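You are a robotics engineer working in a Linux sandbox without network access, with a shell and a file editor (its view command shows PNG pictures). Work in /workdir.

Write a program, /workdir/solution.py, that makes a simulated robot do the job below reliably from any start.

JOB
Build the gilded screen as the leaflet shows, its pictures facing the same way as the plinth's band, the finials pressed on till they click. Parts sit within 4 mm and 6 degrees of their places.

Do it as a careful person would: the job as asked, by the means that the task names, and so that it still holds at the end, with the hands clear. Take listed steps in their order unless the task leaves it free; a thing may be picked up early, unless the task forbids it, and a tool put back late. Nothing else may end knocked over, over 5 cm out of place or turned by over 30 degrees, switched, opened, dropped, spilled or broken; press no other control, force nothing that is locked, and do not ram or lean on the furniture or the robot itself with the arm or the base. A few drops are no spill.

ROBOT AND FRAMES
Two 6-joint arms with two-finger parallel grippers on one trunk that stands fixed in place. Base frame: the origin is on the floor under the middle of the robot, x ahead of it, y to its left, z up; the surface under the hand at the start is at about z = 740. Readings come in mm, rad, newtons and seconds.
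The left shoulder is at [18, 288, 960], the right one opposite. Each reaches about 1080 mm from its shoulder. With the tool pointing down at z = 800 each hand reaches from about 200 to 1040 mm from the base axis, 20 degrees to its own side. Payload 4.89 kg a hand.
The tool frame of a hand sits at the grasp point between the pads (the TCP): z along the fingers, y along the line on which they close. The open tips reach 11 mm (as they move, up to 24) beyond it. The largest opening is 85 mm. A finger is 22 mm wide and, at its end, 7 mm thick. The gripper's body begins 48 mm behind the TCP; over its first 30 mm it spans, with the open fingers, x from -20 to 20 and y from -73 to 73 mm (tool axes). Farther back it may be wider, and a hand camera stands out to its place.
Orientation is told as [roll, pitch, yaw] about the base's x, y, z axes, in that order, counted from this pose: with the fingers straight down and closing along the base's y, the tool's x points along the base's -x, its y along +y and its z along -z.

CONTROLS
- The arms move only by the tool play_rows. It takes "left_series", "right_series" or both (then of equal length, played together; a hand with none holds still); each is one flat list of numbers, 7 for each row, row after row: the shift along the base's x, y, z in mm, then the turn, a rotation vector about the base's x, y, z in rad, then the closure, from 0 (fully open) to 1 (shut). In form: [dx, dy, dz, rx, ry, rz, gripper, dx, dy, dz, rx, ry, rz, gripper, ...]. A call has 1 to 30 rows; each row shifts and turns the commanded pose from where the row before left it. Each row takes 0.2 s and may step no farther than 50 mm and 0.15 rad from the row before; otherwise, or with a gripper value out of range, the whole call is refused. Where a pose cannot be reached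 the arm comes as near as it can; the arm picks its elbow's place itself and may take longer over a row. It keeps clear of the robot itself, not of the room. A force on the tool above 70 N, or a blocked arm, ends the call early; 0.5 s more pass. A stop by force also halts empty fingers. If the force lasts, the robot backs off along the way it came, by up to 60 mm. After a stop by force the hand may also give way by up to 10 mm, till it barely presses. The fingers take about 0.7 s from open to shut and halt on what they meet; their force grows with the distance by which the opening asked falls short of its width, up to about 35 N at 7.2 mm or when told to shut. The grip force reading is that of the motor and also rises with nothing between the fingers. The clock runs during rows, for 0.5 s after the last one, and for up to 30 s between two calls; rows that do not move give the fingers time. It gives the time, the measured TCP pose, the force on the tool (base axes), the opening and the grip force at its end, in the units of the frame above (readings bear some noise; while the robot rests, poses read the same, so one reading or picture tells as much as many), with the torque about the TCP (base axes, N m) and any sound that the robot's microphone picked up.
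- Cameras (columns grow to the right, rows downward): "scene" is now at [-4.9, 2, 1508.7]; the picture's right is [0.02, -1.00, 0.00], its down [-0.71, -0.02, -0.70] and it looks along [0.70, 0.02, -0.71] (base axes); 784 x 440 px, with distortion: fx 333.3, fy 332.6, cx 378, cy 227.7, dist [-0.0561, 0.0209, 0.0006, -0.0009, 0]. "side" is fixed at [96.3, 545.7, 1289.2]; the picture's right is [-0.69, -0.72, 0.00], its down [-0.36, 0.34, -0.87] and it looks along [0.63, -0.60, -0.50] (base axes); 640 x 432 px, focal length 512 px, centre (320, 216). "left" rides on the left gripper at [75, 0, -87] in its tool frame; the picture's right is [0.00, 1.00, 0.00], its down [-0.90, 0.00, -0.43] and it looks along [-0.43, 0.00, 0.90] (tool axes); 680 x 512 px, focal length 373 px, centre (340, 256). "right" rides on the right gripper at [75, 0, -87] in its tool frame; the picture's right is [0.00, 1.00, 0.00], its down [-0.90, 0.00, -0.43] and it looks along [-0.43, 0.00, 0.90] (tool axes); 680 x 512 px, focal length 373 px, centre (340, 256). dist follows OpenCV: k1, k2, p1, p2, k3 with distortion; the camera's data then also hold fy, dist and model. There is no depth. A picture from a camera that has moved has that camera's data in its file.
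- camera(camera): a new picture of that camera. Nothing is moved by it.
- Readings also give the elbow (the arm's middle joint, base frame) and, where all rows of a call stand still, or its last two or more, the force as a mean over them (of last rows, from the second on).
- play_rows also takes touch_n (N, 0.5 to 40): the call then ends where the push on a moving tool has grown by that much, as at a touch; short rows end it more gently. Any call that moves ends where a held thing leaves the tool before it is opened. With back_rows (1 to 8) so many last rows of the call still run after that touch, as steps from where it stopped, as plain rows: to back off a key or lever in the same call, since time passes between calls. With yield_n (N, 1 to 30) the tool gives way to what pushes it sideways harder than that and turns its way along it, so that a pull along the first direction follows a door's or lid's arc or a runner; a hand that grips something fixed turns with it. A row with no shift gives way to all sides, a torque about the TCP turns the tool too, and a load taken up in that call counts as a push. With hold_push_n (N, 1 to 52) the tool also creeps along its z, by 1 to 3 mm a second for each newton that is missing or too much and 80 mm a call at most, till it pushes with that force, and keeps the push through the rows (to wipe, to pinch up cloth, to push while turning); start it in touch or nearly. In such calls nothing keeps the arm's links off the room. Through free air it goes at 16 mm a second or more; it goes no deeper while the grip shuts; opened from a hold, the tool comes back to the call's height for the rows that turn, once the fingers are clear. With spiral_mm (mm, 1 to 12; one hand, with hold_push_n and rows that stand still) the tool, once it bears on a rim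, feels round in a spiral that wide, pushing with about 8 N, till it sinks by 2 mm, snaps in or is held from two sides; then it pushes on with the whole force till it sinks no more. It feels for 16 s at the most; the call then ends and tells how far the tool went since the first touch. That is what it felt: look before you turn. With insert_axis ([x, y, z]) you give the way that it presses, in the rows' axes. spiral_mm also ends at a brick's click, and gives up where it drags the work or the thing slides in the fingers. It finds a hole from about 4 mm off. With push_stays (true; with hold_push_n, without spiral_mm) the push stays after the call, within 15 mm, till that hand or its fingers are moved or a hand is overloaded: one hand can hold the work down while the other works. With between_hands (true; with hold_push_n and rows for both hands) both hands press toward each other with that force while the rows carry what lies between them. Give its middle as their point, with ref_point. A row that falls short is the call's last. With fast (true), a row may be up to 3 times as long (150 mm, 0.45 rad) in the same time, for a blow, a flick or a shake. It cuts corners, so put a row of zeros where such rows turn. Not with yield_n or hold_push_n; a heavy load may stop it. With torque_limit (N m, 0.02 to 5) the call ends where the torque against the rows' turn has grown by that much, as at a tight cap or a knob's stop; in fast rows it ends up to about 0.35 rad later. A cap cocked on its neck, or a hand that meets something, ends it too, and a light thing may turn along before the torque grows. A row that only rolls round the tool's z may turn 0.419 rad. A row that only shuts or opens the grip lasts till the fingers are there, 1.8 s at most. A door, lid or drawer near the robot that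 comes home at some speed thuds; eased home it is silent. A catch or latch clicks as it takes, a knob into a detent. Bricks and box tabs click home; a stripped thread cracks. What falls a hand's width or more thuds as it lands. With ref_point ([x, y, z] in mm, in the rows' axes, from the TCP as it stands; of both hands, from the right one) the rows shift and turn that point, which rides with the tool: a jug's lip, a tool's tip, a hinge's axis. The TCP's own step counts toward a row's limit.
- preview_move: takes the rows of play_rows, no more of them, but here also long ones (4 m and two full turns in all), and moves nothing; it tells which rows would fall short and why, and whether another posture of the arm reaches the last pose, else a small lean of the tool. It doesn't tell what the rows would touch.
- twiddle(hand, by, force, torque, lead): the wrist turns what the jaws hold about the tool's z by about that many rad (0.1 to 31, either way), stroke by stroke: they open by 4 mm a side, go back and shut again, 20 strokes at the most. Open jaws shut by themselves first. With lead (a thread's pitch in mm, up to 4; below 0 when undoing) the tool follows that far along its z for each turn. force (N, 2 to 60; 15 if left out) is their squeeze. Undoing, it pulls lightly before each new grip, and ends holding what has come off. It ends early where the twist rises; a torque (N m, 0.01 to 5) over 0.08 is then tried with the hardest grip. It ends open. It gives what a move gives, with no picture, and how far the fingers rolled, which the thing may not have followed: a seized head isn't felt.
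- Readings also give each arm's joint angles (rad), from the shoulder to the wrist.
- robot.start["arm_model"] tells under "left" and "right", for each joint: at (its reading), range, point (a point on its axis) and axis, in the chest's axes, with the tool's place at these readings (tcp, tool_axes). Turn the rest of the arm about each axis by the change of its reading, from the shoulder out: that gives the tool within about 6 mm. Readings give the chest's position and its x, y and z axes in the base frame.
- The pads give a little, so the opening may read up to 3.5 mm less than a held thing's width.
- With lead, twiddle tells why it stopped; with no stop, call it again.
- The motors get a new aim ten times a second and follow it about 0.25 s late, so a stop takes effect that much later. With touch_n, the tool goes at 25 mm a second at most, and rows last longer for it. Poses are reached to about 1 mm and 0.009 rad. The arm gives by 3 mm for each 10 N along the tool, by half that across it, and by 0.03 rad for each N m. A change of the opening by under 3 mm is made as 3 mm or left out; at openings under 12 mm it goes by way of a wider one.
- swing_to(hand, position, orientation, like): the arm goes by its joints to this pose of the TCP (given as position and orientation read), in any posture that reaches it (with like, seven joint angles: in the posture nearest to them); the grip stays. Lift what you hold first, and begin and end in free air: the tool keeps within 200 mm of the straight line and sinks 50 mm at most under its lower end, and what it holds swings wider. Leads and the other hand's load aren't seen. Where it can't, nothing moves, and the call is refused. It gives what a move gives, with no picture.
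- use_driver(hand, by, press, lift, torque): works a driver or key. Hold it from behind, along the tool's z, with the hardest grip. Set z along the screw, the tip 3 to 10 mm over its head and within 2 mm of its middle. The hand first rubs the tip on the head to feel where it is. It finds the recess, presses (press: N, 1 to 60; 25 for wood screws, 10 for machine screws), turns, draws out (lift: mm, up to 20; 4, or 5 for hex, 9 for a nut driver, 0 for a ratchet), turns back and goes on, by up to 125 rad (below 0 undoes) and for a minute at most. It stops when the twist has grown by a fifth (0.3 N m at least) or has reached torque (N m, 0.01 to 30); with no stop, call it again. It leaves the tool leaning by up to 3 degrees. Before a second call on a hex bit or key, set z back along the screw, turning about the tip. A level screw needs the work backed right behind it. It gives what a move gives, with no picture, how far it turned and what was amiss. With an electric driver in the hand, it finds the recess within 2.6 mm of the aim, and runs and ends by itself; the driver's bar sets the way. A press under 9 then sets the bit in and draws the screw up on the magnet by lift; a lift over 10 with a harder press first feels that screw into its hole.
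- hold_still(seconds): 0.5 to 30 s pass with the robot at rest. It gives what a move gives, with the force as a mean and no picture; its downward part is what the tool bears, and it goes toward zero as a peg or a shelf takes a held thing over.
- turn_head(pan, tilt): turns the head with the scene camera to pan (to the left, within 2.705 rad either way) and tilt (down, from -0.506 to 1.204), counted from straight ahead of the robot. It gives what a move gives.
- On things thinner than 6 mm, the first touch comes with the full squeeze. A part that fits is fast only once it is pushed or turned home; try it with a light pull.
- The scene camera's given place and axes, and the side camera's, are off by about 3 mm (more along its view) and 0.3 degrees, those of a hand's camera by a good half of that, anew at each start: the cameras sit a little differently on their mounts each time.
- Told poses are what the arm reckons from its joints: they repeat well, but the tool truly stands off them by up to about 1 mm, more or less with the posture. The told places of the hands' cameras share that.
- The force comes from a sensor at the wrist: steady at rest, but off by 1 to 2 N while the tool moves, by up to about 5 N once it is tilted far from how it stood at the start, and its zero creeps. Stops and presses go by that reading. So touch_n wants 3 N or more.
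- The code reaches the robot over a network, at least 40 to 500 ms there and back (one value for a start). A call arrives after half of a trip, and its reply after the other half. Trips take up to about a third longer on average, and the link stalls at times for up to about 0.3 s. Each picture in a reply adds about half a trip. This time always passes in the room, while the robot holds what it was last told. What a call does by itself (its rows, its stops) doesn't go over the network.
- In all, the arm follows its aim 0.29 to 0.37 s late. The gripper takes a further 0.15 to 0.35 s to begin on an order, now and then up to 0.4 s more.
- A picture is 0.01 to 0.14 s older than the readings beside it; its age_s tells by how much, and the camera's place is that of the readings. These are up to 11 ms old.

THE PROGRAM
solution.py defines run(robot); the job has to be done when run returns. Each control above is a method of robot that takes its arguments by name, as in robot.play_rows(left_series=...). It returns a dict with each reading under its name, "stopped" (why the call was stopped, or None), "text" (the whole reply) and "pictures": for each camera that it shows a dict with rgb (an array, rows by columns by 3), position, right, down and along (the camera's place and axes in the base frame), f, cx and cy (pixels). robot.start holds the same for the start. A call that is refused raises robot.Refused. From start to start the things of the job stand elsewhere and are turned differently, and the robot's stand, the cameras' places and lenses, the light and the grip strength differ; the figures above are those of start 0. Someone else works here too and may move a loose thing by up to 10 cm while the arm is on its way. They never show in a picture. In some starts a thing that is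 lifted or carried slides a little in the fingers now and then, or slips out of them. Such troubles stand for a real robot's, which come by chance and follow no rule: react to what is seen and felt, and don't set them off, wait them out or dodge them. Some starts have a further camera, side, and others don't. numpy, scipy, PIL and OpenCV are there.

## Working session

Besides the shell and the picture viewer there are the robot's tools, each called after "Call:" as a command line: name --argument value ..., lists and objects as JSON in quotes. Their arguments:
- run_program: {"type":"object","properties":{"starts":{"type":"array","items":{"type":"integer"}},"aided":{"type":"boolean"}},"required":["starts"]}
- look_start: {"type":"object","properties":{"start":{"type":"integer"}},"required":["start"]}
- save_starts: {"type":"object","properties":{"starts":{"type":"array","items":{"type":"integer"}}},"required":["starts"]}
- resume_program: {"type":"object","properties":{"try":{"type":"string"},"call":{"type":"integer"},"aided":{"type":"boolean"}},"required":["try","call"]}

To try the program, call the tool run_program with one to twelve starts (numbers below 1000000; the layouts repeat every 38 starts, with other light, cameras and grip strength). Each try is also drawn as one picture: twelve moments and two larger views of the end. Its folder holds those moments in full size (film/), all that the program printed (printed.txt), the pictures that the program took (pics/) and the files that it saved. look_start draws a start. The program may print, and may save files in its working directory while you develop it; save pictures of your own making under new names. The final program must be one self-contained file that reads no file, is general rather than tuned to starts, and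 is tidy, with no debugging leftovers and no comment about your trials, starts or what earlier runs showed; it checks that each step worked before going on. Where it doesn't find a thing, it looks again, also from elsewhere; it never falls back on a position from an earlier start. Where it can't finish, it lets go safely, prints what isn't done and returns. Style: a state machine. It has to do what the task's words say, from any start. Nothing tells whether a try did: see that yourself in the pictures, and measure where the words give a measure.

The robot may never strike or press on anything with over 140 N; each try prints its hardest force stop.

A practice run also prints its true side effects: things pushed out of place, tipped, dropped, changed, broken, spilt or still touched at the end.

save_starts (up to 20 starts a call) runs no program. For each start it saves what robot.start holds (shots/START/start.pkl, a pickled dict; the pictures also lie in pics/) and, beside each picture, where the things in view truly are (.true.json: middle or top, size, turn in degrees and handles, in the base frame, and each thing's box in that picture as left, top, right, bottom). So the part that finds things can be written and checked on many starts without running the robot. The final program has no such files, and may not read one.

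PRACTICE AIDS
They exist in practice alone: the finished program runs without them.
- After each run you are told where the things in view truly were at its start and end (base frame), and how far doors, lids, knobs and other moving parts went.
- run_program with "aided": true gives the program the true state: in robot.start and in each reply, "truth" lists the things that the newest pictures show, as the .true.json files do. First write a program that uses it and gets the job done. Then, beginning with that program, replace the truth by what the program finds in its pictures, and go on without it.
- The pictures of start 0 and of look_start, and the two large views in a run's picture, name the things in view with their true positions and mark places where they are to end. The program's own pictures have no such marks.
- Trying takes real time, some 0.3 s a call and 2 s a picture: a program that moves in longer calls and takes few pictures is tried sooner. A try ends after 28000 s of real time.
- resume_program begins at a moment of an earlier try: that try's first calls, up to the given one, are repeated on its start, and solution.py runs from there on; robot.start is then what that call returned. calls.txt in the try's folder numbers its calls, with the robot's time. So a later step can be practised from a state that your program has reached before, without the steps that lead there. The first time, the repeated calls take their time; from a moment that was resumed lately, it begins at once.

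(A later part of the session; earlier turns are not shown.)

```bash
cd /workdir && cat src/f_hand.py src/g_scene.py
```

```text
# ------------------------------------------------------------------ moving a hand

# The clearance kept by each box of a hand: palm, fingers, wrist with camera, arm.
MARGINS = np.array([4] + [0.8, 2, 3, 3] * 2 + [4] * 3 + [15] * 5)
# How far a hand stands back before it takes a part, how far once it is clear, and how much it opens to let go.
STANDOFF, CLEAR, RELEASE = 35.0, 70.0, 9.0
# How far from the tool's axis a camera has its target, clear of the fingers.
AIM = 0.25
SIGHTS = np.array([heading(turn) * np.cos(dip) - Z * np.sin(dip)
                   for dip in (0.3, 0.55, 0.75, 0.98, 1.2, 1.45) for turn in np.arange(24) * np.pi / 12])
# How near the two grippers may come to each other.
HAND_GAP = 5.0
# The motors' aim moves in whole mm and in turns of this size.
TURN_STEP = np.radians(0.5)


class Trouble(Exception):
    """A step did not go as planned; the job looks again and makes a new plan."""


def back(tool, distance):
    return tool @ pose(-distance * Z)


def raised(frame, height):
    return shifted(frame, height * Z)


def apart(first, second):
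    """How far two poses are from each other, with a turn counted as a way."""
    return norm(first[:3, 3] - second[:3, 3]) + 100 * norm(turn_between(first, second))


def on_grid(start, goal):
    """The pose nearest to a goal that whole steps of the motors' aim lead to."""
    turn = np.round(turn_between(start, goal) / TURN_STEP) * TURN_STEP
    return pose(start[:3, 3] + np.round(goal[:3, 3] - start[:3, 3]), pose(turn=turn)[:3, :3] @ start[:3, :3])


class Link:
    """Calls the robot's controls and keeps its newest readings."""

    def __init__(self, robot):
        self.robot = robot
        self.readings = dict(robot.start)
        self.heard = []

    def call(self, control, **arguments):
        try:
            reply = getattr(self.robot, control)(**arguments)
        except self.robot.Refused as refusal:
            raise Trouble(f'{control} was refused: {refusal}') from refusal
        self.readings.update(reply)
        self.heard.append(str(reply.get('heard')))
        return reply

    def clicked(self):
        return any('snap' in sound or 'click' in sound for sound in self.heard)


class Hand:
    """One arm with its gripper, its camera and the part that it holds."""

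    def __init__(self, side, link):
        self.side, self.link = side, link
        start = link.readings
        self.arm = Arm(np.add(start['arm_model'][side]['point'][0], start['chest position']))
        self.home = facing((470, np.sign(self.arm.base[1]) * 470, 1080), -Z, Y)
        self.asked = WIDEST
        self.correction, self.neutral = np.eye(4), NEUTRAL
        self.part, self.grip = None, None
        self.other = None

    def reading(self, name):
        return np.array(self.link.readings[f'{self.side}_{name}'], float)

    @property
    def tool(self):
        turn = Rotation.from_euler('xyz', self.reading('orientation')).as_matrix()
        return pose(self.reading('position'), turn * (-1, 1, -1))

    @property
    def opening(self):
        return float(np.clip(self.reading('width'), 0, WIDEST))

    def boxes(self, tool, opening):
        return gripper_boxes(tool, opening) + self.arm.boxes(tool)

    def load(self, tool):
        return placed(tool @ self.grip, self.part.kind.shape.hull) if self.part else []

    def body(self):
        """Boxes round the arm and its load as they stand."""
        return self.boxes(self.tool, self.opening) + self.load(self.tool)

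    def room(self, tool, opening, obstacles):
        """About how many mm the hand has to spare at a pose; below 0 where it can't stand."""
        spare = self.arm.spare(tool)
        if spare < 0:
            return spare
        return min(spare / 2, (gaps(self.boxes(tool, opening), obstacles) - MARGINS).min())

    def stretch(self, tool):
        """The cost of a pose near the end of the arm's reach; it has to be reached from above, too."""
        spare = self.arm.spare(raised(tool, 30))
        return 1.5 * max(1 - spare / 30, 0) if spare >= 0 else np.inf

    def least_room(self, tools, opening, obstacles):
        least = np.inf
        for tool in tools:
            least = min(least, self.room(tool, opening, obstacles))
            if least < 0:
                break
        return least

    def calibrate(self):
        """Finds how the camera sits off its told place, from the open finger pads in its picture."""
        view, pads, tool = View(self.picture()), pad_marks(self.opening), self.tool
        right, down, along = view.told[:3, :3].T
        found = scan(pads, [tool], lattice((right, 6, 0.5), (down, 6, 0.5), (along, 9, 1)), [view], 0.27)[0][1]
        rough = pose(view.told[:3, :3].T @ (tool[:3, 3] - found[:3, 3]))
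        change, _ = adjust([(view, pads, (), lambda x: inverse(view.told @ rough @ nudge(x)) @ tool)],
                           [3, 3, 3, 0.002, 0.002, 0.002], (3, 3, 2, 2, 1.5, 1.5))
        self.correction = rough @ nudge(change)

    def picture(self):
        return self.link.call('camera', camera=self.side)['pictures'][self.side]

    def look(self):
        blockers = self.other.boxes(self.other.tool, self.other.opening)
        return View(self.picture(), self.correction, placed(self.tool, finger_boxes(self.opening)),
                    blockers, self.neutral)

    def play(self, poses, **options):
        """Moves through poses, one to a row, and comes to rest; returns the last reply."""
        poses = [self.tool] + poses + (poses[-1:] or [self.tool])
        rows = [[*(b[:3, 3] - a[:3, 3]), *turn_between(a, b), 1 - self.asked / WIDEST]
                for a, b in zip(poses, poses[1:])]
        for batch in np.array_split(rows, 1 + (len(rows) - 1) // 30):
            reply = self.link.call('play_rows', **{f'{self.side}_series': batch.ravel().tolist()}, **options)
            if self.part and self.opening < 4:
                name, self.part = self.part.kind.name, None
                raise Trouble(f'the {name} slipped out of the {self.side} hand')
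            if reply['stopped']:
                break
        return reply

    def move(self, *goals, step=40.0, **options):
        """Goes straight from goal to goal through free air."""
        for goal in goals:
            reply = self.play(self.arm.path(self.tool, on_grid(self.tool, goal), step), **options)
            if reply['stopped'] or apart(self.tool, goal) > 15:
                raise Trouble(f'the {self.side} hand fell short of its goal: {reply["stopped"]}')

    def aim(self, goal, point):
        """Brings a point in the tool's frame to where a goal has it, leaning a little if that helps."""
        def miss(tool):
            return norm((apply(tool, point) - apply(goal, point))[:2]) + 12 * norm(turn_between(tool, goal))

        for _ in range(3):
            leans = lattice((X, 2 * TURN_STEP, TURN_STEP), (Y, 2 * TURN_STEP, TURN_STEP))
            turned = [pose((0, 0, 0), lean) @ on_grid(self.tool, goal) for lean in leans]
            options = [on_grid(self.tool, shifted(tool, apply(goal, point) - apply(tool, point))) for tool in turned]
            best = min(options, key=miss)
            if miss(self.tool) < miss(best) + 0.1 and abs(self.tool[2, 3] - best[2, 3]) < 1.5:
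                break
            self.move(best, step=4, touch_n=8)

    def feel(self, goal, force, step=4.0):
        """Goes toward a pose till the push has grown by force; returns how many mm are left."""
        self.play(self.arm.path(self.tool, on_grid(self.tool, goal), step, 0.04), touch_n=force)
        return norm(self.tool[:3, 3] - goal[:3, 3])

    def open_to(self, opening):
        self.asked = float(np.clip(opening, 0, WIDEST))
        self.play([self.tool])

    def seize(self, part, grasp):
        """Moves in on a part by touch and shuts the fingers on it."""
        tool = part.pose @ grasp.tool
        self.move(back(tool, STANDOFF), step=8)
        if self.feel(tool, 5, step=3) > 2.5:
            raise Trouble(f'the fingers met something beside the {part.kind.name}')
        self.open_to(0)
        if abs(self.opening - grasp.width) > 3.5:
            raise Trouble(f'the fingers closed to {self.opening:.0f} mm instead of {grasp.width:.0f} mm')
        self.part, self.grip = part, inverse(grasp.tool)

    def regrip(self, held):
        """Notes the pose at which the held part is seen; how a finial is rolled doesn't matter."""
        if self.part.kind is FINIAL:
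            held = facing(held[:3, 3], held[:3, 2], (self.tool @ self.grip)[:3, 1])
        self.grip = inverse(self.tool) @ held
        return held

    def let_go(self, width=None):
        """Opens a little wider than the part is, and draws back along the fingers."""
        self.part = None
        self.open_to((width or self.opening) + RELEASE)
        self.move(back(self.tool, CLEAR), step=15)

    def route(self, goal, obstacles):
        """The shortest chain of goals that leads to a pose without touching anything, or None."""
        start, opening, known = self.tool, self.opening, {}

        def room(tool):
            load = self.load(tool)
            return min(self.room(tool, opening, obstacles), gaps(load, obstacles).min() if load else np.inf)

        ends = [(tool, min(room(tool), 2) - 1) for tool in (start, goal)]

        def is_free(first, second, widening):
            key = first.tobytes(), second.tobytes(), widening
            if key not in known:
                known[key] = all(room(tool) >= min([10] + [least + widening * apart(tool, end) for end, least in ends])
                                 for tool in self.arm.path(first, second, 15, 0.07))
            return known[key]

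        def escapes(tool):
            inward = unit((self.arm.base - tool[:3, 3]) * (1, 1, 0))
            ways = (Z, -tool[:3, 2], unit(Z + inward), unit(Z - X))
            return [[]] + [[shifted(tool, far * way)] for far in (40, 90, 150, 220) for way in ways]

        halfway = self.arm.path(start, goal, 20)
        halfway = halfway[len(halfway) // 2]
        middles = [[], [self.home]] + [[pose((x, halfway[1, 3], z), halfway[:3, :3])]
                                       for x, z in ((480, 1000), (480, 1120), (620, 1080))]
        chains = [[start] + out + middle + into + [goal]
                  for out, middle, into in itertools.product(escapes(start), middles, escapes(goal))]
        chains.sort(key=lambda chain: sum(30 + apart(a, b) for a, b in zip(chain, chain[1:])))
        for widening, chain in itertools.product((0.1, 0.02, 0), chains):
            legs = list(zip(chain, chain[1:]))
            if all(is_free(*leg, widening) for leg in legs[-1:] + legs[:-1]):
                return chain[1:]
        return None

    def travel(self, goal, obstacles):
        """Goes to a pose round the obstacles; the other arm makes way where it has to."""
        for hand_in_way in (True, False):
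            others = obstacles + self.other.body()
            chain = self.room(goal, self.opening, self.other.body()) > 0 and self.route(goal, others)
            if chain:
                return self.move(*chain)
            if hand_in_way and not self.other.part:
                self.other.move(*self.other.route(self.other.home, obstacles + self.body()) or [])
        raise Trouble(f'no free way for the {self.side} hand')

    def viewpoint(self, target, distance, obstacles, cost, like):
        """The free pose that shows a target best, as (cost, pose), turned much like a given one.

        cost(eye) rates a place of the camera.
        """
        eyes = target - distance * SIGHTS
        prices, best = [cost(eye) for eye in eyes], (np.inf, None)
        for index in np.argsort(prices):
            if prices[index] >= best[0]:
                break
            level = facing(eyes[index], SIGHTS[index], np.cross(Z, SIGHTS[index]))
            for roll in np.arange(8) * np.pi / 4:
                tool = level @ spin(Z, roll) @ spin(Y, AIM) @ pose(-CAMERA)
                total = prices[index] + 0.1 * abs(self.arm.twist(tool) - self.arm.twist(like))
                if total < best[0] and self.room(tool, WIDEST, obstacles) > 12:
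                    best = (total, tool)
        return best


# ------------------------------------------------------------------ finding things

def about(frame, point, turn):
    """The pose turned about one of its own points by a rotation vector in the base's axes."""
    pivot = pose(apply(frame, point))
    return pivot @ pose(turn=turn) @ inverse(pivot) @ frame


def find_plinth(view):
    """Where a picture from afar most likely shows the plinth, and how well it matches there."""
    cells = np.array([650, 0, 740 - TABLE_TOP]) + lattice((X, 350, 5), (Y, 500, 5))
    cells = cells[view.sees(cells)]
    view.neutral = (0.08, 0.08, np.median(view.tint[..., 2]) + 0.2)
    share = np.mean([view.shows('dark', cells + shift) for shift in lattice((X, 25, 25), (Y, 25, 25))], 0)
    guesses = []
    for tile in tiles(cells[share > 0.4], 120):
        frames = [pose(tile.mean(0), yaw * Z) for yaw in np.arange(-1.56, 1.57, 0.06)]
        guesses.append(scan(PLINTH, frames, tile - tile.mean(0), [view], 3)[0][1])
    fits = [refine(PLINTH, guess, [view], [8, 8, 1, 1e-3, 1e-3, 0.05]) for guess in guesses]
    return max(fits, key=lambda fit: fit[1], default=(None, 0))


def tiles(points, size):
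    """The points, sorted into squares."""
    _, labels = np.unique(np.floor(points[:, :2] / size), axis=0, return_inverse=True)
    return [points[labels.ravel() == label] for label in range(labels.max(initial=-1) + 1)]


def best_views(views, shape, frame, solids, most):
    """The views that show the most of a shape."""
    points = apply(frame, np.vstack([corners(shape.hull), shape.hull[0][0][:3, 3]]))
    middle = points.mean(0)
    worth = [view.sees(points, solids).mean() ** 2 / norm(middle - view.eye) for view in views]
    return [views[i] for i in np.argsort(worth)[::-1][:most] if worth[i] > 0.2 * max(worth)]


def paint_share(kind, frame, views, solids):
    """The share of a part's faces that the views show in the right paint."""
    right = seen = 0
    for view, (paint, points, normal) in itertools.product(views, kind.paints):
        points = apply(frame, points)
        keep = view.sees(points, solids)
        if normal is not None:
            keep &= unit(view.eye - points) @ (frame[:3, :3] @ normal) > 0.2
        if keep.any():
            right, seen = right + view.shows(paint, points[keep]).sum(), seen + keep.sum()
    return right / seen if seen else np.nan


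def close_in(kind, shape, frame, views, solids, sigma, axes, steps):
    """Scans for a part round a pose with ever finer steps, up to twice sigma along and about the axes."""
    extent = 2 * np.array(sigma, float)
    levers, axes = kind.levers(frame, axes), axes[:3, :3].T
    for step in steps:
        shifts = lattice(*((axis, most, step) for axis, most in zip(axes, extent)))
        turns = [0 * X] + [side * size * axis for axis, lever, most in zip(axes, levers, extent[3:])
< truncated lines 325-339 >
...igma, solids, axes, kind.centre) for start in starts]
    return max(fits, key=lambda fit: fit[1] - 0.4 * norm(turn_between(frame, fit[0])[:2]))


def best_polish(kind, frame, views, solids, sigmas, axes):
    """Fits a part within narrower and wider bounds; a fit farther off has to match better."""
    fits = [polish(kind, kind.shape, frame, views, solids, sigma, axes) for sigma in sigmas]
    return max(fits, key=lambda fit: fit[1] - min(0.01 * kind.moved(frame, fit[0]), 0.08))


def fit_resting(kind, shape, frame, views, solids, level, upright):
    """Fits a part that rests somewhere, taking it to be level unless a lean matches clearly better."""
    sigma, up = kind.sigma(frame, level, upright), max(frame[:3, :3].T, key=lambda axis: abs(axis[2]))
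    tilt = np.cross(up, Z) * np.sign(up[2])
    flat, quality = frame, -1
    if kind is not FINIAL and norm(tilt) < 0.2:
        flat, quality = polish(kind, shape, about(frame, kind.centre, tilt), views, solids,
                               sigma * (1, 1, 1, 0.03, 0.03, 1))
    leaning, match = polish(kind, shape, frame, views, solids, sigma)
    return (leaning, match) if match > quality + 0.08 else (flat, quality)


class Body:
    """A shape at a pose in a joint fit; sigma bounds how it may move about its pivot."""

    def __init__(self, shape, frame, blockers, sigma, pivot=None):
        self.shape, self.frame, self.blockers, self.sigma = shape, frame, blockers, sigma
        self.pivot = frame if pivot is None else pivot

    def moved(self, change):
        return self.pivot @ nudge(change) @ inverse(self.pivot) @ self.frame


def lock_on(view, bodies):
    """Shifts a camera across its view till the bodies' outlines lie on the picture's edges.

    Tells whether the picture shows enough of them for that; if not, the camera stays.
    """
    right, down = view.camera[:3, :2].T
    shifts, total = lattice((right, 9, 0.75), (down, 9, 0.75)), 0
    for body in bodies:
        points, normals = view.outline(body.shape, body.frame, body.blockers)
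        total = total + view.score(apply(body.frame, points), normals, shifts, 0.6)
    best = shifts[total.argmax()]
    locked = total.max() > total[np.linalg.norm(shifts - best, axis=1) > 3].max() + 15
    if locked:
        view.camera = shifted(view.camera, -best)
    return locked


def fit_together(views, bodies):
    """Fits cameras and bodies to each other; returns the bodies' poses and how well each matches."""
    count = len(bodies)
    terms = [(view, body.shape, in_sight(view.eye, body.frame[:3, 3], body.shape.reach, body.blockers),
              lambda change, b=b, v=v: inverse(views[v].camera @ nudge(change[6 * (count + v):][:6]))
              @ bodies[b].moved(change[6 * b:][:6]))
             for b, body in enumerate(bodies) for v, view in enumerate(views)]
    sigma = [body.sigma for body in bodies] + [view.doubt for view in views]
    change, matches = adjust(terms, np.ravel(sigma), (3, 3, 2, 2, 1.5, 1.5))
    change, matches = change.reshape(-1, 6), matches.reshape(count, -1, 2).sum(1)
    for view, step in zip(views, change[count:]):
        view.camera = view.camera @ nudge(step)
    return [body.moved(step) for body, step in zip(bodies, change)], matches[:, 0] / (matches[:, 1] + 5)


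class Part:
    """A loose part: where it was last seen, in what holder, how well it matched, and the grasps tried."""

    def __init__(self, kind, frame, holder=(), quality=0.0):
        self.kind, self.pose, self.holder, self.quality = kind, frame, list(holder), quality
        self.failed = []

    @property
    def hull(self):
        return placed(self.pose, self.kind.shape.hull)

    @property
    def centre(self):
        return apply(self.pose, self.kind.centre)


class Scene:
    """The jig with its slots, holders and leaflet, and the loose parts that are not in a hand."""

    def __init__(self, jig):
        self.jig, self.seen_from = jig, UPRIGHT
        self.steps = leaflet_steps()
        self.holders = []
        self.leaflet = placed(jig, [box((0, 110), (-330, 330), (0, 320), pose((135, 0, TABLE_TOP), 0.4 * Y))])
        self.parts = []

    def built(self, *kinds):
        """The filled slots, of these kinds or of all."""
        return [slot for step in self.steps for slot in step if slot.filled and (slot.kind in kinds or not kinds)]

    def next_slots(self):
        """The empty slots of the first step that is not complete."""
        empty = ([slot for slot in step if not slot.filled] for step in self.steps)
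        return next(filter(None, empty), [])

    def solids(self, *without, holders=True):
        """Boxes round all that stands on the board or the table, except for some parts or slots."""
        return (placed(self.jig, PLINTH.cores) + (self.holders if holders else [])
                + [solid for part in self.parts if part not in without for solid in part.hull]
                + [solid for slot in self.built() if slot not in without
                   for solid in placed(self.jig @ slot.seat, slot.kind.shape.hull)])

    def obstacles(self, *without):
        return self.solids(*without) + placed(self.jig, [BOARD, TABLE] + CLUTTER) + self.leaflet

    def ground(self, middle=(-40, 40, 0), reach=(260, 520)):
        """Points on which a part may rest: on the table, the board or the plinth."""
        flat = np.array(middle) * (1, 1, 0) + lattice((X, reach[0], 3), (Y, reach[1], 3))
        layers, free = [], np.ones(len(flat), bool)
        for height, support in ((0, PLINTH.hull[0]), (BOARD_TOP, BOARD), (TABLE_TOP, TABLE)):
            beyond = (np.abs(flat - support[0][:3, 3]) - support[1])[:, :2].max(1)
            layers.append(flat[free & (beyond < 3)] + height * Z)
            free &= beyond > -3
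        points = apply(self.jig, np.vstack(layers))
        return points[distance_to(points + 20 * Z, self.leaflet) > -3]

    def settled(self, part):
        """The part's pose, cleared of the few mm by which it seems to float above or sink into its support."""
        points = apply(inverse(self.jig) @ part.pose, part.kind.shape.points)
        floor = np.full(len(points), TABLE_TOP)
        for height, (middle, half) in ((BOARD_TOP, BOARD), (0, PLINTH.hull[0])):
            floor[(np.abs(points - middle[:3, 3]) < half - 2)[:, :2].all(1)] = height
        heights = [height for height in points[:, 2] - floor if abs(height) < 4]
        return part.pose if part.holder else raised(part.pose, -min(heights, default=0))

    def free_spots(self):
        """Places on the board in front of the plinth, the freest first."""
        points = apply(self.jig, spots((-110, 0, BOARD_TOP), (X, 20, 20), (Y, 320, 40)))
        freedom = np.minimum(distance_to(points, self.solids()), 70) - 0.02 * np.abs(points[:, 1])
        return points[np.argsort(-freedom)]

    def find_jig(self, views):
        """Fits the plinth to pictures from nearby; tells whether they show it."""
        frames = [self.jig @ spin(Z, yaw) for yaw in np.arange(-4, 5) * 0.02]
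        solids = self.solids()[len(PLINTH.cores):]
        frame = scan(PLINTH, frames, lattice((X, 24, 2), (Y, 24, 2)), views, 1.6, solids)[0][1]
        frame, quality = refine(PLINTH, frame, views, [3, 3, 3, 1e-4, 1e-4, 0.02], solids)
        if quality > 0.3:
            self.jig = frame
        return quality > 0.3

    def board_tint(self, views, default):
        """The colour in which these views show the bare board."""
        board = apply(self.jig, spots((-110, 0, BOARD_TOP), (X, 40, 10), (Y, 380, 10)))
        tints = [tint for view in views for tint in sample(view.tint, view.project(board))[view.sees(board)]]
        return np.median(tints, 0) if len(tints) > 50 else default

    def find_leaflet(self, views):
        frames = [self.jig @ pose((170, 0, TABLE_TOP + 7), yaw * Z) @ spin(Y, lean)
                  for yaw in np.arange(-5, 6) * 0.04 for lean in (0.42, 0.5, 0.58)]
        shifts = lattice((self.jig[:3, 0], 50, 5), (self.jig[:3, 1], 140, 4))
        frame = scan(LEAFLET, frames, shifts, views, 5, self.solids())[0][1]
        frame, quality = refine(LEAFLET, frame, views, [10, 10, 5, 0.01, 0.1, 0.05], reaches=(8, 6, 4, 3, 2))
        if quality > 0.35:
            self.leaflet = placed(frame, LEAFLET.hull)

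    def guesses(self, kind, rest, views, ground):
        """Rough poses, as (score, pose), wherever the views show the telling paint."""
        solids, least = self.solids(holders=not rest.holder) + self.leaflet, min(2, len(views))
        points = ground + rest.key_height * Z
        votes = np.array([view.shows(rest.paint, points) & view.sees(points) for view in views])
        points, votes = points[votes.sum(0) >= least], votes[:, votes.sum(0) >= least]
        seen = np.array([view.sees(points, solids) for view in views])
        votes = (votes & seen).sum(0)
        points = points[(votes >= least) & (votes >= 0.35 * seen.sum(0))]
        shape = kind.shape.within(rest.holder)
        reach = np.hypot(*apply(rest.frame, corners(shape.hull))[:, :2].T).max()
        yaws = np.linspace(-np.pi, np.pi, int(reach * 0.8) + 1, endpoint=False)
        found = []
        for tile in tiles(points, 45):
            if len(tile) > 2:
                middle = tile.mean(0)
                frames = [pose(middle, yaw * Z) @ rest.frame for yaw in yaws]
                near = best_views(views, shape, frames[0], solids, 3)
                found += scan(shape, frames, tile - middle, near, 2.5, solids, 100)[:2]
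        return sorted(found, key=lambda guess: -guess[0])

    def missing(self, kind):
        return kind.count - len(self.built(kind)) - sum(part.kind is kind for part in self.parts)

    def search(self, kind, rests, views, ground):
        """Adds the missing parts of a kind, as far as the views show them resting in one of these ways."""
        wanted, fits = self.missing(kind), []
        for rest in rests:
            shape, solids, tried = kind.shape.within(rest.holder), self.solids(holders=not rest.holder), []
            for score, frame in self.guesses(kind, rest, views, ground):
                if score < 0.45 or len(tried) > 3 + 3 * wanted:
                    break
                guess, near = Part(kind, frame), best_views(views, shape, frame, solids, 4)
                if (sum(norm(guess.centre - other) < 12 for other in tried) < 2
                        and gaps(guess.hull[:1], solids).min() > -8
                        and not paint_share(kind, frame, near, solids) < 0.5):
                    tried.append(guess.centre)
                    frame, quality = fit_resting(kind, shape, frame, near, solids, 2.5, 2)
                    if quality > 0.42 and not paint_share(kind, frame, near, solids) < 0.6:
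                        fits.append(Part(kind, frame, rest.holder, quality))
        for part in sorted(fits, key=lambda part: -part.quality):
            if self.missing(kind) and gaps(part.hull[:1], self.solids(holders=not part.holder)).min() > -3.5:
                self.parts.append(part)
                for holder in placed(part.pose, part.holder):
                    self.holders = [old for old in self.holders if gaps([old], [holder])[0] > -8] + [holder]

    def take_stock(self, views, ground):
        """Forgets parts that have gone; looks for the missing ones as they usually rest, then as fallen."""
        for part in list(self.parts):
            near = best_views(views, part.kind.shape, part.pose, self.solids(part), 3)
            if (len(near) > 1 and np.linalg.norm(ground - part.centre, axis=1).min() < part.kind.radius + 30
                    and not self.follow(part, near[::-1], 1.5, 1)):
                self.parts.remove(part)
        for fallen, kind in itertools.product((False, True), KINDS):
            if self.missing(kind):
                self.search(kind, [rest for rest in kind.rests if rest.fallen == fallen], views, ground)

    def follow(self, part, views, level, upright):
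        """Fits a loose part anew, as the last view has it; tells whether each view shows it there."""
        kind, shape = part.kind, part.kind.shape.within(part.holder)
        solids = [solid for solid in self.solids(part) if distance_to(part.centre[None], [solid])[0] > 0]
        fits = []
        for scale in (1, 2.5):
            frame, _ = fit_resting(kind, shape, part.pose, views, solids, scale * level, upright)
            frames, matches = zip(*(refine(shape, frame, [view], [0.7] * 3 + [1e-3] * 3, solids, reaches=(3, 2, 1.5))
                                    for view in views))
            fits.append((min(matches), frames[-1]))
            if min(matches) > 0.5:
                break
        part.quality, frame = max(fits, key=lambda fit: fit[0])
        if part.quality < (0.62 if paint_share(kind, frame, views, solids) < 0.5 else 0.38):
            return False
        part.pose = frame
        return True

    def measure(self, views, slot, frame, sigmas, axes=UPRIGHT):
        """Fits the cameras, the screen's frame and one part near its slot together.

        All is then taken to be where the first view shows it; where that one doesn't show the
        screen, it goes by what its camera last saw. Returns the part's pose, the pose that its
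        anchors leave for it, and the share of its edges that match.
        """
        kind, told = slot.kind, views[0].camera
        others = [other for other in self.built(POST, BEAM) if other is not slot]
        hull, solids = placed(frame, kind.shape.hull), self.solids(slot)
        bodies = [Body(PLINTH, self.jig, solids[len(PLINTH.cores):] + hull, [1e-4] * 6)]
        bodies += [Body(other.kind.shape, self.jig @ other.seat, self.solids(slot, other) + hull,
                        [0.5, 0.5, 0.2, 0.003, 0.003, 2 / other.kind.shape.hull[0][1][1] ** 2]) for other in others]
        if lock_on(views[0], bodies):
            self.seen_from = told
        elif apart(told, self.seen_from) < 100:
            views[0].doubt *= 0.15
        views = views[:1] + [view for view in views[1:] if lock_on(view, bodies)]
        fit_together(views, bodies)
        frame = views[0].camera @ inverse(told) @ frame
        frame, _ = best_polish(kind, frame, views, solids, sigmas, axes)
        bodies.append(Body(kind.shape, frame, solids, sigmas[0], pose(apply(frame, kind.centre), axes[:3, :3])))
        frames, quality = fit_together(views, bodies)
        joint = apply(self.jig, slot.joint)
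        offsets = [apply(frames[1 + others.index(other)] @ inverse(self.jig @ other.seat), joint) - joint
                   for other in slot.anchors]
        seat = shifted(self.jig @ slot.seat, np.mean(offsets or [0 * X], 0) * (1, 1, 0))
        drift = told @ inverse(views[0].camera)
        level = pose(apply(drift, joint), turn_between(UPRIGHT, drift) * Z) @ pose(-joint)
        self.jig = raised(level @ self.jig, -level[2, 3])
        for view in views:
            view.camera = level @ view.camera
        return level @ frames[-1], level @ seat, quality[-1]
```

```bash
cd /workdir && sed -n 50,78p src/g_scene.py; cat src/h_plan.py
```

```text
def close_in(kind, shape, frame, views, solids, sigma, axes, steps):
    """Scans for a part round a pose with ever finer steps, up to twice sigma along and about the axes."""
    extent = 2 * np.array(sigma, float)
    levers, axes = kind.levers(frame, axes), axes[:3, :3].T
    for step in steps:
        shifts = lattice(*((axis, most, step) for axis, most in zip(axes, extent)))
        turns = [0 * X] + [side * size * axis for axis, lever, most in zip(axes, levers, extent[3:])
                           for size in np.arange(1, most * lever / step + 0.3) * step / lever for side in (-1, 1)]
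        frames = [about(frame, kind.centre, turn) for turn in turns]
        found = scan(shape, frames, shifts, views, 0.6 * step, solids, pull=0.003)
        frame = max(found, key=lambda entry: entry[0] - 0.05 * norm(turn_between(frame, entry[1])))[1]
        extent = np.minimum(extent, np.r_[[1.2 * step] * 3, 2.2 * step / levers])
    return frame


def polish(kind, shape, frame, views, solids, sigma, axes=UPRIGHT):
    """The best fit of a part within about twice sigma of a pose, and the share of its edges that match."""
    centre = apply(frame, kind.centre)
    step = 2.2 * np.mean([norm(view.eye - centre) / view.focal[0] for view in views])
    starts = [frame] + [close_in(kind, shape, frame, views, solids, sigma, axes, steps)
                        for steps in ((step, step), (2 * step, 1.5 * step, step))]
    fits = [refine(shape, start, views, sigma, solids, axes, kind.centre) for start in starts]
    return max(fits, key=lambda fit: fit[1] - 0.4 * norm(turn_between(frame, fit[0])[:2]))


def best_polish(kind, frame, views, solids, sigmas, axes):
    """Fits a part within narrower and wider bounds; a fit farther off has to match better."""


# ------------------------------------------------------------------ choosing grasps

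HOVER = 12.0
COST_LIMIT = 12.0


def tight(room):
    """The cost of having only so many mm to spare."""
    return 2 / (1 + room) if room >= 0 else np.inf


def lean_costs(tools):
    """The cost of leaning the tool; one that points upward is ruled out."""
    down = -tools[..., 2, 2]
    return np.where(down > -0.1, 0.6 * np.arccos(np.clip(down, -1, 1)) ** 2, np.inf)


def unlike(options, most):
    """The cheapest of some (cost, leg, ...), no two of them with much the same grasp."""
    kept = []
    for option in sorted((option for option in options if option[0] < np.inf), key=lambda option: option[0]):
        hand, tool = option[1].hand, option[1].grasp.tool
        rivals = [leg.grasp.tool for _, leg, *_ in kept if leg.hand is hand]
        if len(rivals) < most and all(apart(tool, rival) > 30 or norm((tool - rival)[:3, 3]) > 12 for rival in rivals):
            kept.append(option)
    return kept


class Leg:
    """One hand's share in moving a part: its grasp, and how far it opens to take the part.

    A hand that gets the part from the other one meets it at the part's pose meeting.
    """

    def __init__(self, hand, grasp, opening=None, meeting=None):
        self.hand, self.grasp, self.opening, self.meeting = hand, grasp, opening, meeting


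class Plan:
    """How a part gets into a slot.

    legs:  the hands that hold it in turn
    twin:  the turn with which the part goes into its seat; None if it is only laid down elsewhere
    sink:  how far above the seat it is let go
    """

    def __init__(self, cost, part, slot, legs, twin, sink):
        self.cost, self.part, self.slot, self.legs = cost, part, slot, legs
        self.twin, self.sink = twin, sink


class Planner:
    """Weighs the ways to bring one part into one slot."""

    def __init__(self, hands, scene, part, slot):
        self.hands, self.scene, self.part, self.slot = hands, scene, part, slot
        self.kind, self.obstacles = part.kind, scene.obstacles(part)
        self.rest, self.seat = scene.settled(part), scene.jig @ slot.seat
        self.tools = np.array([grasp.tool for grasp in self.kind.grasps])
        self.costs = np.array([grasp.cost for grasp in self.kind.grasps])

    def pick_costs(self):
        """For each grasp: the cost of its lean at the part, and of being like one that has failed."""
        costs = lean_costs(self.rest @ self.tools)
        for failed in self.part.failed:
            costs += 1.5 * (np.linalg.norm((self.tools - failed) * (40, 40, 40, 1), axis=(1, 2)) < 12)
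        return costs

    def seat_costs(self, tools):
        """The cost of each tool's lean at the seat, and of a camera that sees the joint from too high."""
        tools = self.seat @ tools
        sight = tools[..., :3, :3] @ CAMERA + tools[..., :3, 3] - apply(self.scene.jig, self.slot.joint)
        return lean_costs(tools) + 0.8 * np.maximum(unit(sight)[..., 2] - 0.5, 0)

    def take(self, hand, grasp):
        """The cost of picking the part up with a grasp, and the leg that does it."""
        tool, around = self.rest @ grasp.tool, self.obstacles + placed(self.rest, self.kind.shape.hull)
        room = hand.room(tool, grasp.width, self.obstacles)
        if room >= 0 and hand.room(raised(tool, 40), grasp.width, self.obstacles) >= 0:
            for extra, cost in ((22, 0), (14, 0.4), (9, 1.0)):
                opening = min(grasp.width + extra, WIDEST)
                way = hand.least_room([back(tool, far) for far in (0, 12, STANDOFF, CLEAR)], opening, around)
                if way >= 0:
                    cost += hand.stretch(back(tool, STANDOFF))
                    return cost + tight(room) + tight(way), Leg(hand, grasp, opening)
        return np.inf, None

    def put(self, hand, grasp, twin):
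        """The cost of setting the part in with a grasp, and how far it then has to sink by itself."""
        tool, top = self.seat @ twin @ grasp.tool, self.kind.stroke + HOVER
        opening = min(grasp.width + RELEASE, WIDEST)
        if hand.room(raised(tool, top), grasp.width, self.obstacles) < 0:
            return np.inf, None
        for sink in range(0, self.kind.sinks + 1, 2):
            low = raised(tool, sink)
            if hand.room(low, opening, self.obstacles) >= (1 if sink else 0):
                down = [raised(tool, height) for height in np.linspace(sink, top, 5)]
                away = [back(low, far) for far in (0, 15, STANDOFF, CLEAR)]
                seated = self.obstacles + placed(self.seat, self.kind.shape.hull)
                room = min(hand.least_room(down, grasp.width, self.obstacles), hand.least_room(away, opening, seated))
                return 0.06 * sink + 2 * tight(room) + hand.stretch(raised(tool, top)), sink
        return np.inf, None

    def direct(self, limit):
        """The best plan under a cost limit by which one hand takes the part and sets it in, or None."""
        twins, best = self.kind.twins, None
        costs = (self.costs + self.pick_costs())[:, None] + self.seat_costs(np.array(twins) @ self.tools[:, None])
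        for index in np.argsort(costs.min(1)):
            if costs[index].min() + 0.6 >= limit:
                break
            for hand in self.hands:
                taking, leg = self.take(hand, self.kind.grasps[index])
                for turn in np.argsort(costs[index]):
                    cost = costs[index, turn] + taking
                    if cost + 0.6 >= limit:
                        break
                    putting, sink = self.put(hand, leg.grasp, twins[turn])
                    if cost + putting < limit:
                        limit = cost + putting
                        best = Plan(limit, self.part, self.slot, [leg], twins[turn], sink)
        return best

    def from_hand(self, hand):
        """The best plan for the part as a hand now holds it, or None."""
        leg, plans = Leg(hand, Grasp(inverse(hand.grip), hand.opening, 0)), []
        for twin in self.kind.twins:
            cost, sink = self.put(hand, leg.grasp, twin)
            cost += self.seat_costs(twin @ leg.grasp.tool)
            if cost < np.inf:
                plans.append(Plan(cost, self.part, self.slot, [leg], twin, sink))
        return min(plans, key=lambda plan: plan.cost) if plans else self.relay([(0, [leg])])

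    def starts(self):
        """Some good ways to pick the part up, as (cost, legs), the best first."""
        options = [(cost + taking, leg)
                   for grasp, cost in zip(self.kind.grasps, self.costs + self.pick_costs()) if cost < 9
                   for hand in self.hands for taking, leg in [self.take(hand, grasp)]]
        return [(cost, [leg]) for cost, leg in unlike(options, 12)]

    def aside(self):
        """A plan that only takes the part out of a tight spot, or None."""
        return next((Plan(cost, self.part, self.slot, legs, None, 0) for cost, legs in self.starts), None)

    def relay(self, starts):
        """The best plan that goes on from one of some (cost, legs) with one or two hand-overs, or None."""
        if not starts or self.kind is FINIAL:
            return None
        options = [(cost + putting, Leg(hand, grasp), sink)
                   for grasp, cost in zip(self.kind.grasps, self.costs + self.seat_costs(self.tools)) if cost < 4
                   for hand in self.hands for putting, sink in [self.put(hand, grasp, UPRIGHT)]]
        ends = [(cost, leg.hand, Grasp(inverse(twin) @ leg.grasp.tool, leg.grasp.width, 0), twin, sink)
                for cost, leg, sink in unlike(options, 20) for twin in self.kind.twins]
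        return self.last_pass(starts, ends) or self.last_pass(self.middle_pass(starts), ends)

    def middle_pass(self, starts):
        """Some good ways to go on from the best starts with a hand-over, as (cost, legs)."""
        grasps = [grasp for grasp in self.kind.grasps if grasp.cost < 2.3]
        options = [(cost + grasp.cost + passing, leg, legs)
                   for cost, legs in starts[:3] for grasp in grasps[::1 + len(grasps) // 400]
                   for passing, leg in [self.pass_on(legs[-1], grasp)]]
        return [(cost, legs + [leg]) for cost, leg, legs in unlike(options, 20)]

    def last_pass(self, starts, ends):
        """The best plan that joins a start to a grasp that can set the part in, or None."""
        pairs = [(first + last, legs, grasp, twin, sink) for first, legs in starts
                 for last, hand, grasp, twin, sink in ends if hand is not legs[-1].hand]
        best = None
        for cost, legs, grasp, twin, sink in sorted(pairs, key=lambda pair: pair[0]):
            if best and cost + 1 >= best.cost:
                break
            passing, leg = self.pass_on(legs[-1], grasp)
            if cost + passing < (best.cost if best else np.inf):
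                best = Plan(cost + passing, self.part, self.slot, legs + [leg], twin, sink)
        return best

    def pass_on(self, giver, grasp):
        """The cost of passing the part to a grasp of the other hand, and the leg of that hand."""
        taker, room = Leg(giver.hand.other, grasp, min(grasp.width + 18, WIDEST)), np.inf
        for mover, opening, holder in ((taker, taker.opening, giver), (giver, giver.grasp.width + RELEASE, taker)):
            holding = gripper_boxes(holder.grasp.tool, holder.grasp.width)
            for far in (0, 15, STANDOFF, CLEAR):
                moving = gripper_boxes(back(mover.grasp.tool, far), opening)
                room = min(room, gaps(moving, holding).min() - HAND_GAP)
                if room < 0 or gaps(moving, self.kind.shape.hull).min() < 2:
                    return np.inf, None
        for meeting in self.meetings(giver, taker):
            if all(self.meeting_room(meeting, *legs) >= 0 for legs in ((taker, giver), (giver, taker))):
                taker.meeting = meeting
                return 1 + 3 * tight(room), taker
        return np.inf, None

    def meetings(self, *legs):
        """Poses of the part over the board at which each hand comes from its own side, the best first."""
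        left, right = (apply(leg.grasp.tool, (20, 0, -200)) for leg in sorted(legs, key=lambda leg: leg.hand.side))
        frame = facing(self.kind.centre, unit(left - right), self.kind.centre - (left + right) / 2)
        x, _, z = self.scene.jig[:3, 3]
        for height, dip, yaw, roll in itertools.product((130, 210, 290), (0.4, 0, 0.9, 1.4), (0, 0.4, -0.4),
                                                        (0, 0.4, -0.4)):
            place = (np.clip(x - 110, 520, 620), 0, z + height)
            turn = spin(Z, yaw) @ spin(Y, -dip) @ spin(X, roll) @ facing(0 * X, Y, -Z)
            yield pose(place) @ turn @ inverse(frame)

    def meeting_room(self, meeting, mover, holder):
        """How many mm one hand has to spare where it meets the other, and on its way there."""
        tools = [back(meeting @ mover.grasp.tool, far) for far in (0, CLEAR)]
        other = holder.hand.boxes(meeting @ holder.grasp.tool, holder.grasp.width)
        room = mover.hand.least_room(tools, WIDEST, self.obstacles) - 12
        if room < 0:
            return room
        arms = [solid for tool in tools for solid in mover.hand.arm.boxes(tool)]
        return min(room, gaps(arms, other).min() - 20, gaps(placed(meeting, self.kind.shape.hull), self.obstacles).min() - 20)


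def best_plan(planners):
    """The plan for the first slot that has one, given each slot's planners; else one that moves a part aside."""
    for rivals in planners:
        plan = None
        for planner in rivals:
            plan = planner.direct(plan.cost if plan else COST_LIMIT) or plan
        for planner in rivals:
            plan = plan or planner.relay(planner.starts)
        if plan:
            return plan
    return next(filter(None, (planner.aside() for rivals in planners for planner in rivals)), None)


def resting_pose(hand, scene):
    """A pose of the tool at which its part lies on a free spot, steadily if that can be."""
    kind, obstacles = hand.part.kind, scene.obstacles()
    steady = [rest.frame @ twin @ inverse(hand.grip) for rest in kind.rests if not rest.holder for twin in kind.twins]
    turns = sorted(steady, key=lambda tool: tool[2, 2])[:2] + [facing(0 * X, -Z, Y), facing(0 * X, unit(X - Z), Y)]
    for turn, spot, yaw in itertools.product(turns, scene.free_spots()[:20], (0, 1, -1, 2, -2, 3, -3, 4)):
        tool = pose(spot, yaw * np.pi / 4 * Z) @ pose(turn=turn[:3, :3])
        tips = corners(placed(tool, finger_boxes(hand.opening)))
        tool = raised(tool, spot[2] - np.vstack([apply(tool @ hand.grip, kind.shape.points), tips])[:, 2].min())
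        above = raised(tool, 20)
        if min(hand.least_room([above, back(above, CLEAR)], WIDEST, obstacles), gaps(hand.load(above), obstacles).min()) > 12:
            return tool
    raise Trouble('there is no free spot')


def pressing_pose(hands, point, depth, obstacles):
    """The hand and pose with which one shut finger's end best presses a point down by depth."""
    options = []
    for hand, lean, yaw in itertools.product(hands, (0, 0.15, 0.3), np.arange(4) * QUARTER):
        along = np.sin(lean) * unit((point - hand.arm.base) * (1, 1, 0)) - np.cos(lean) * Z
        tool = facing(point, along, heading(yaw)) @ pose((0, -3.75, -finger_tip(0)))
        room = hand.least_room([raised(tool, STANDOFF), tool, raised(tool, -depth)], 0, obstacles)
        options.append((min(room, 10) - 10 * lean - abs(hand.arm.twist(tool)), hand, tool, room))
    _, hand, tool, room = max(options, key=lambda option: option[0])
    if room < -2:
        raise Trouble('no hand can come down on the part')
    return hand, tool
```

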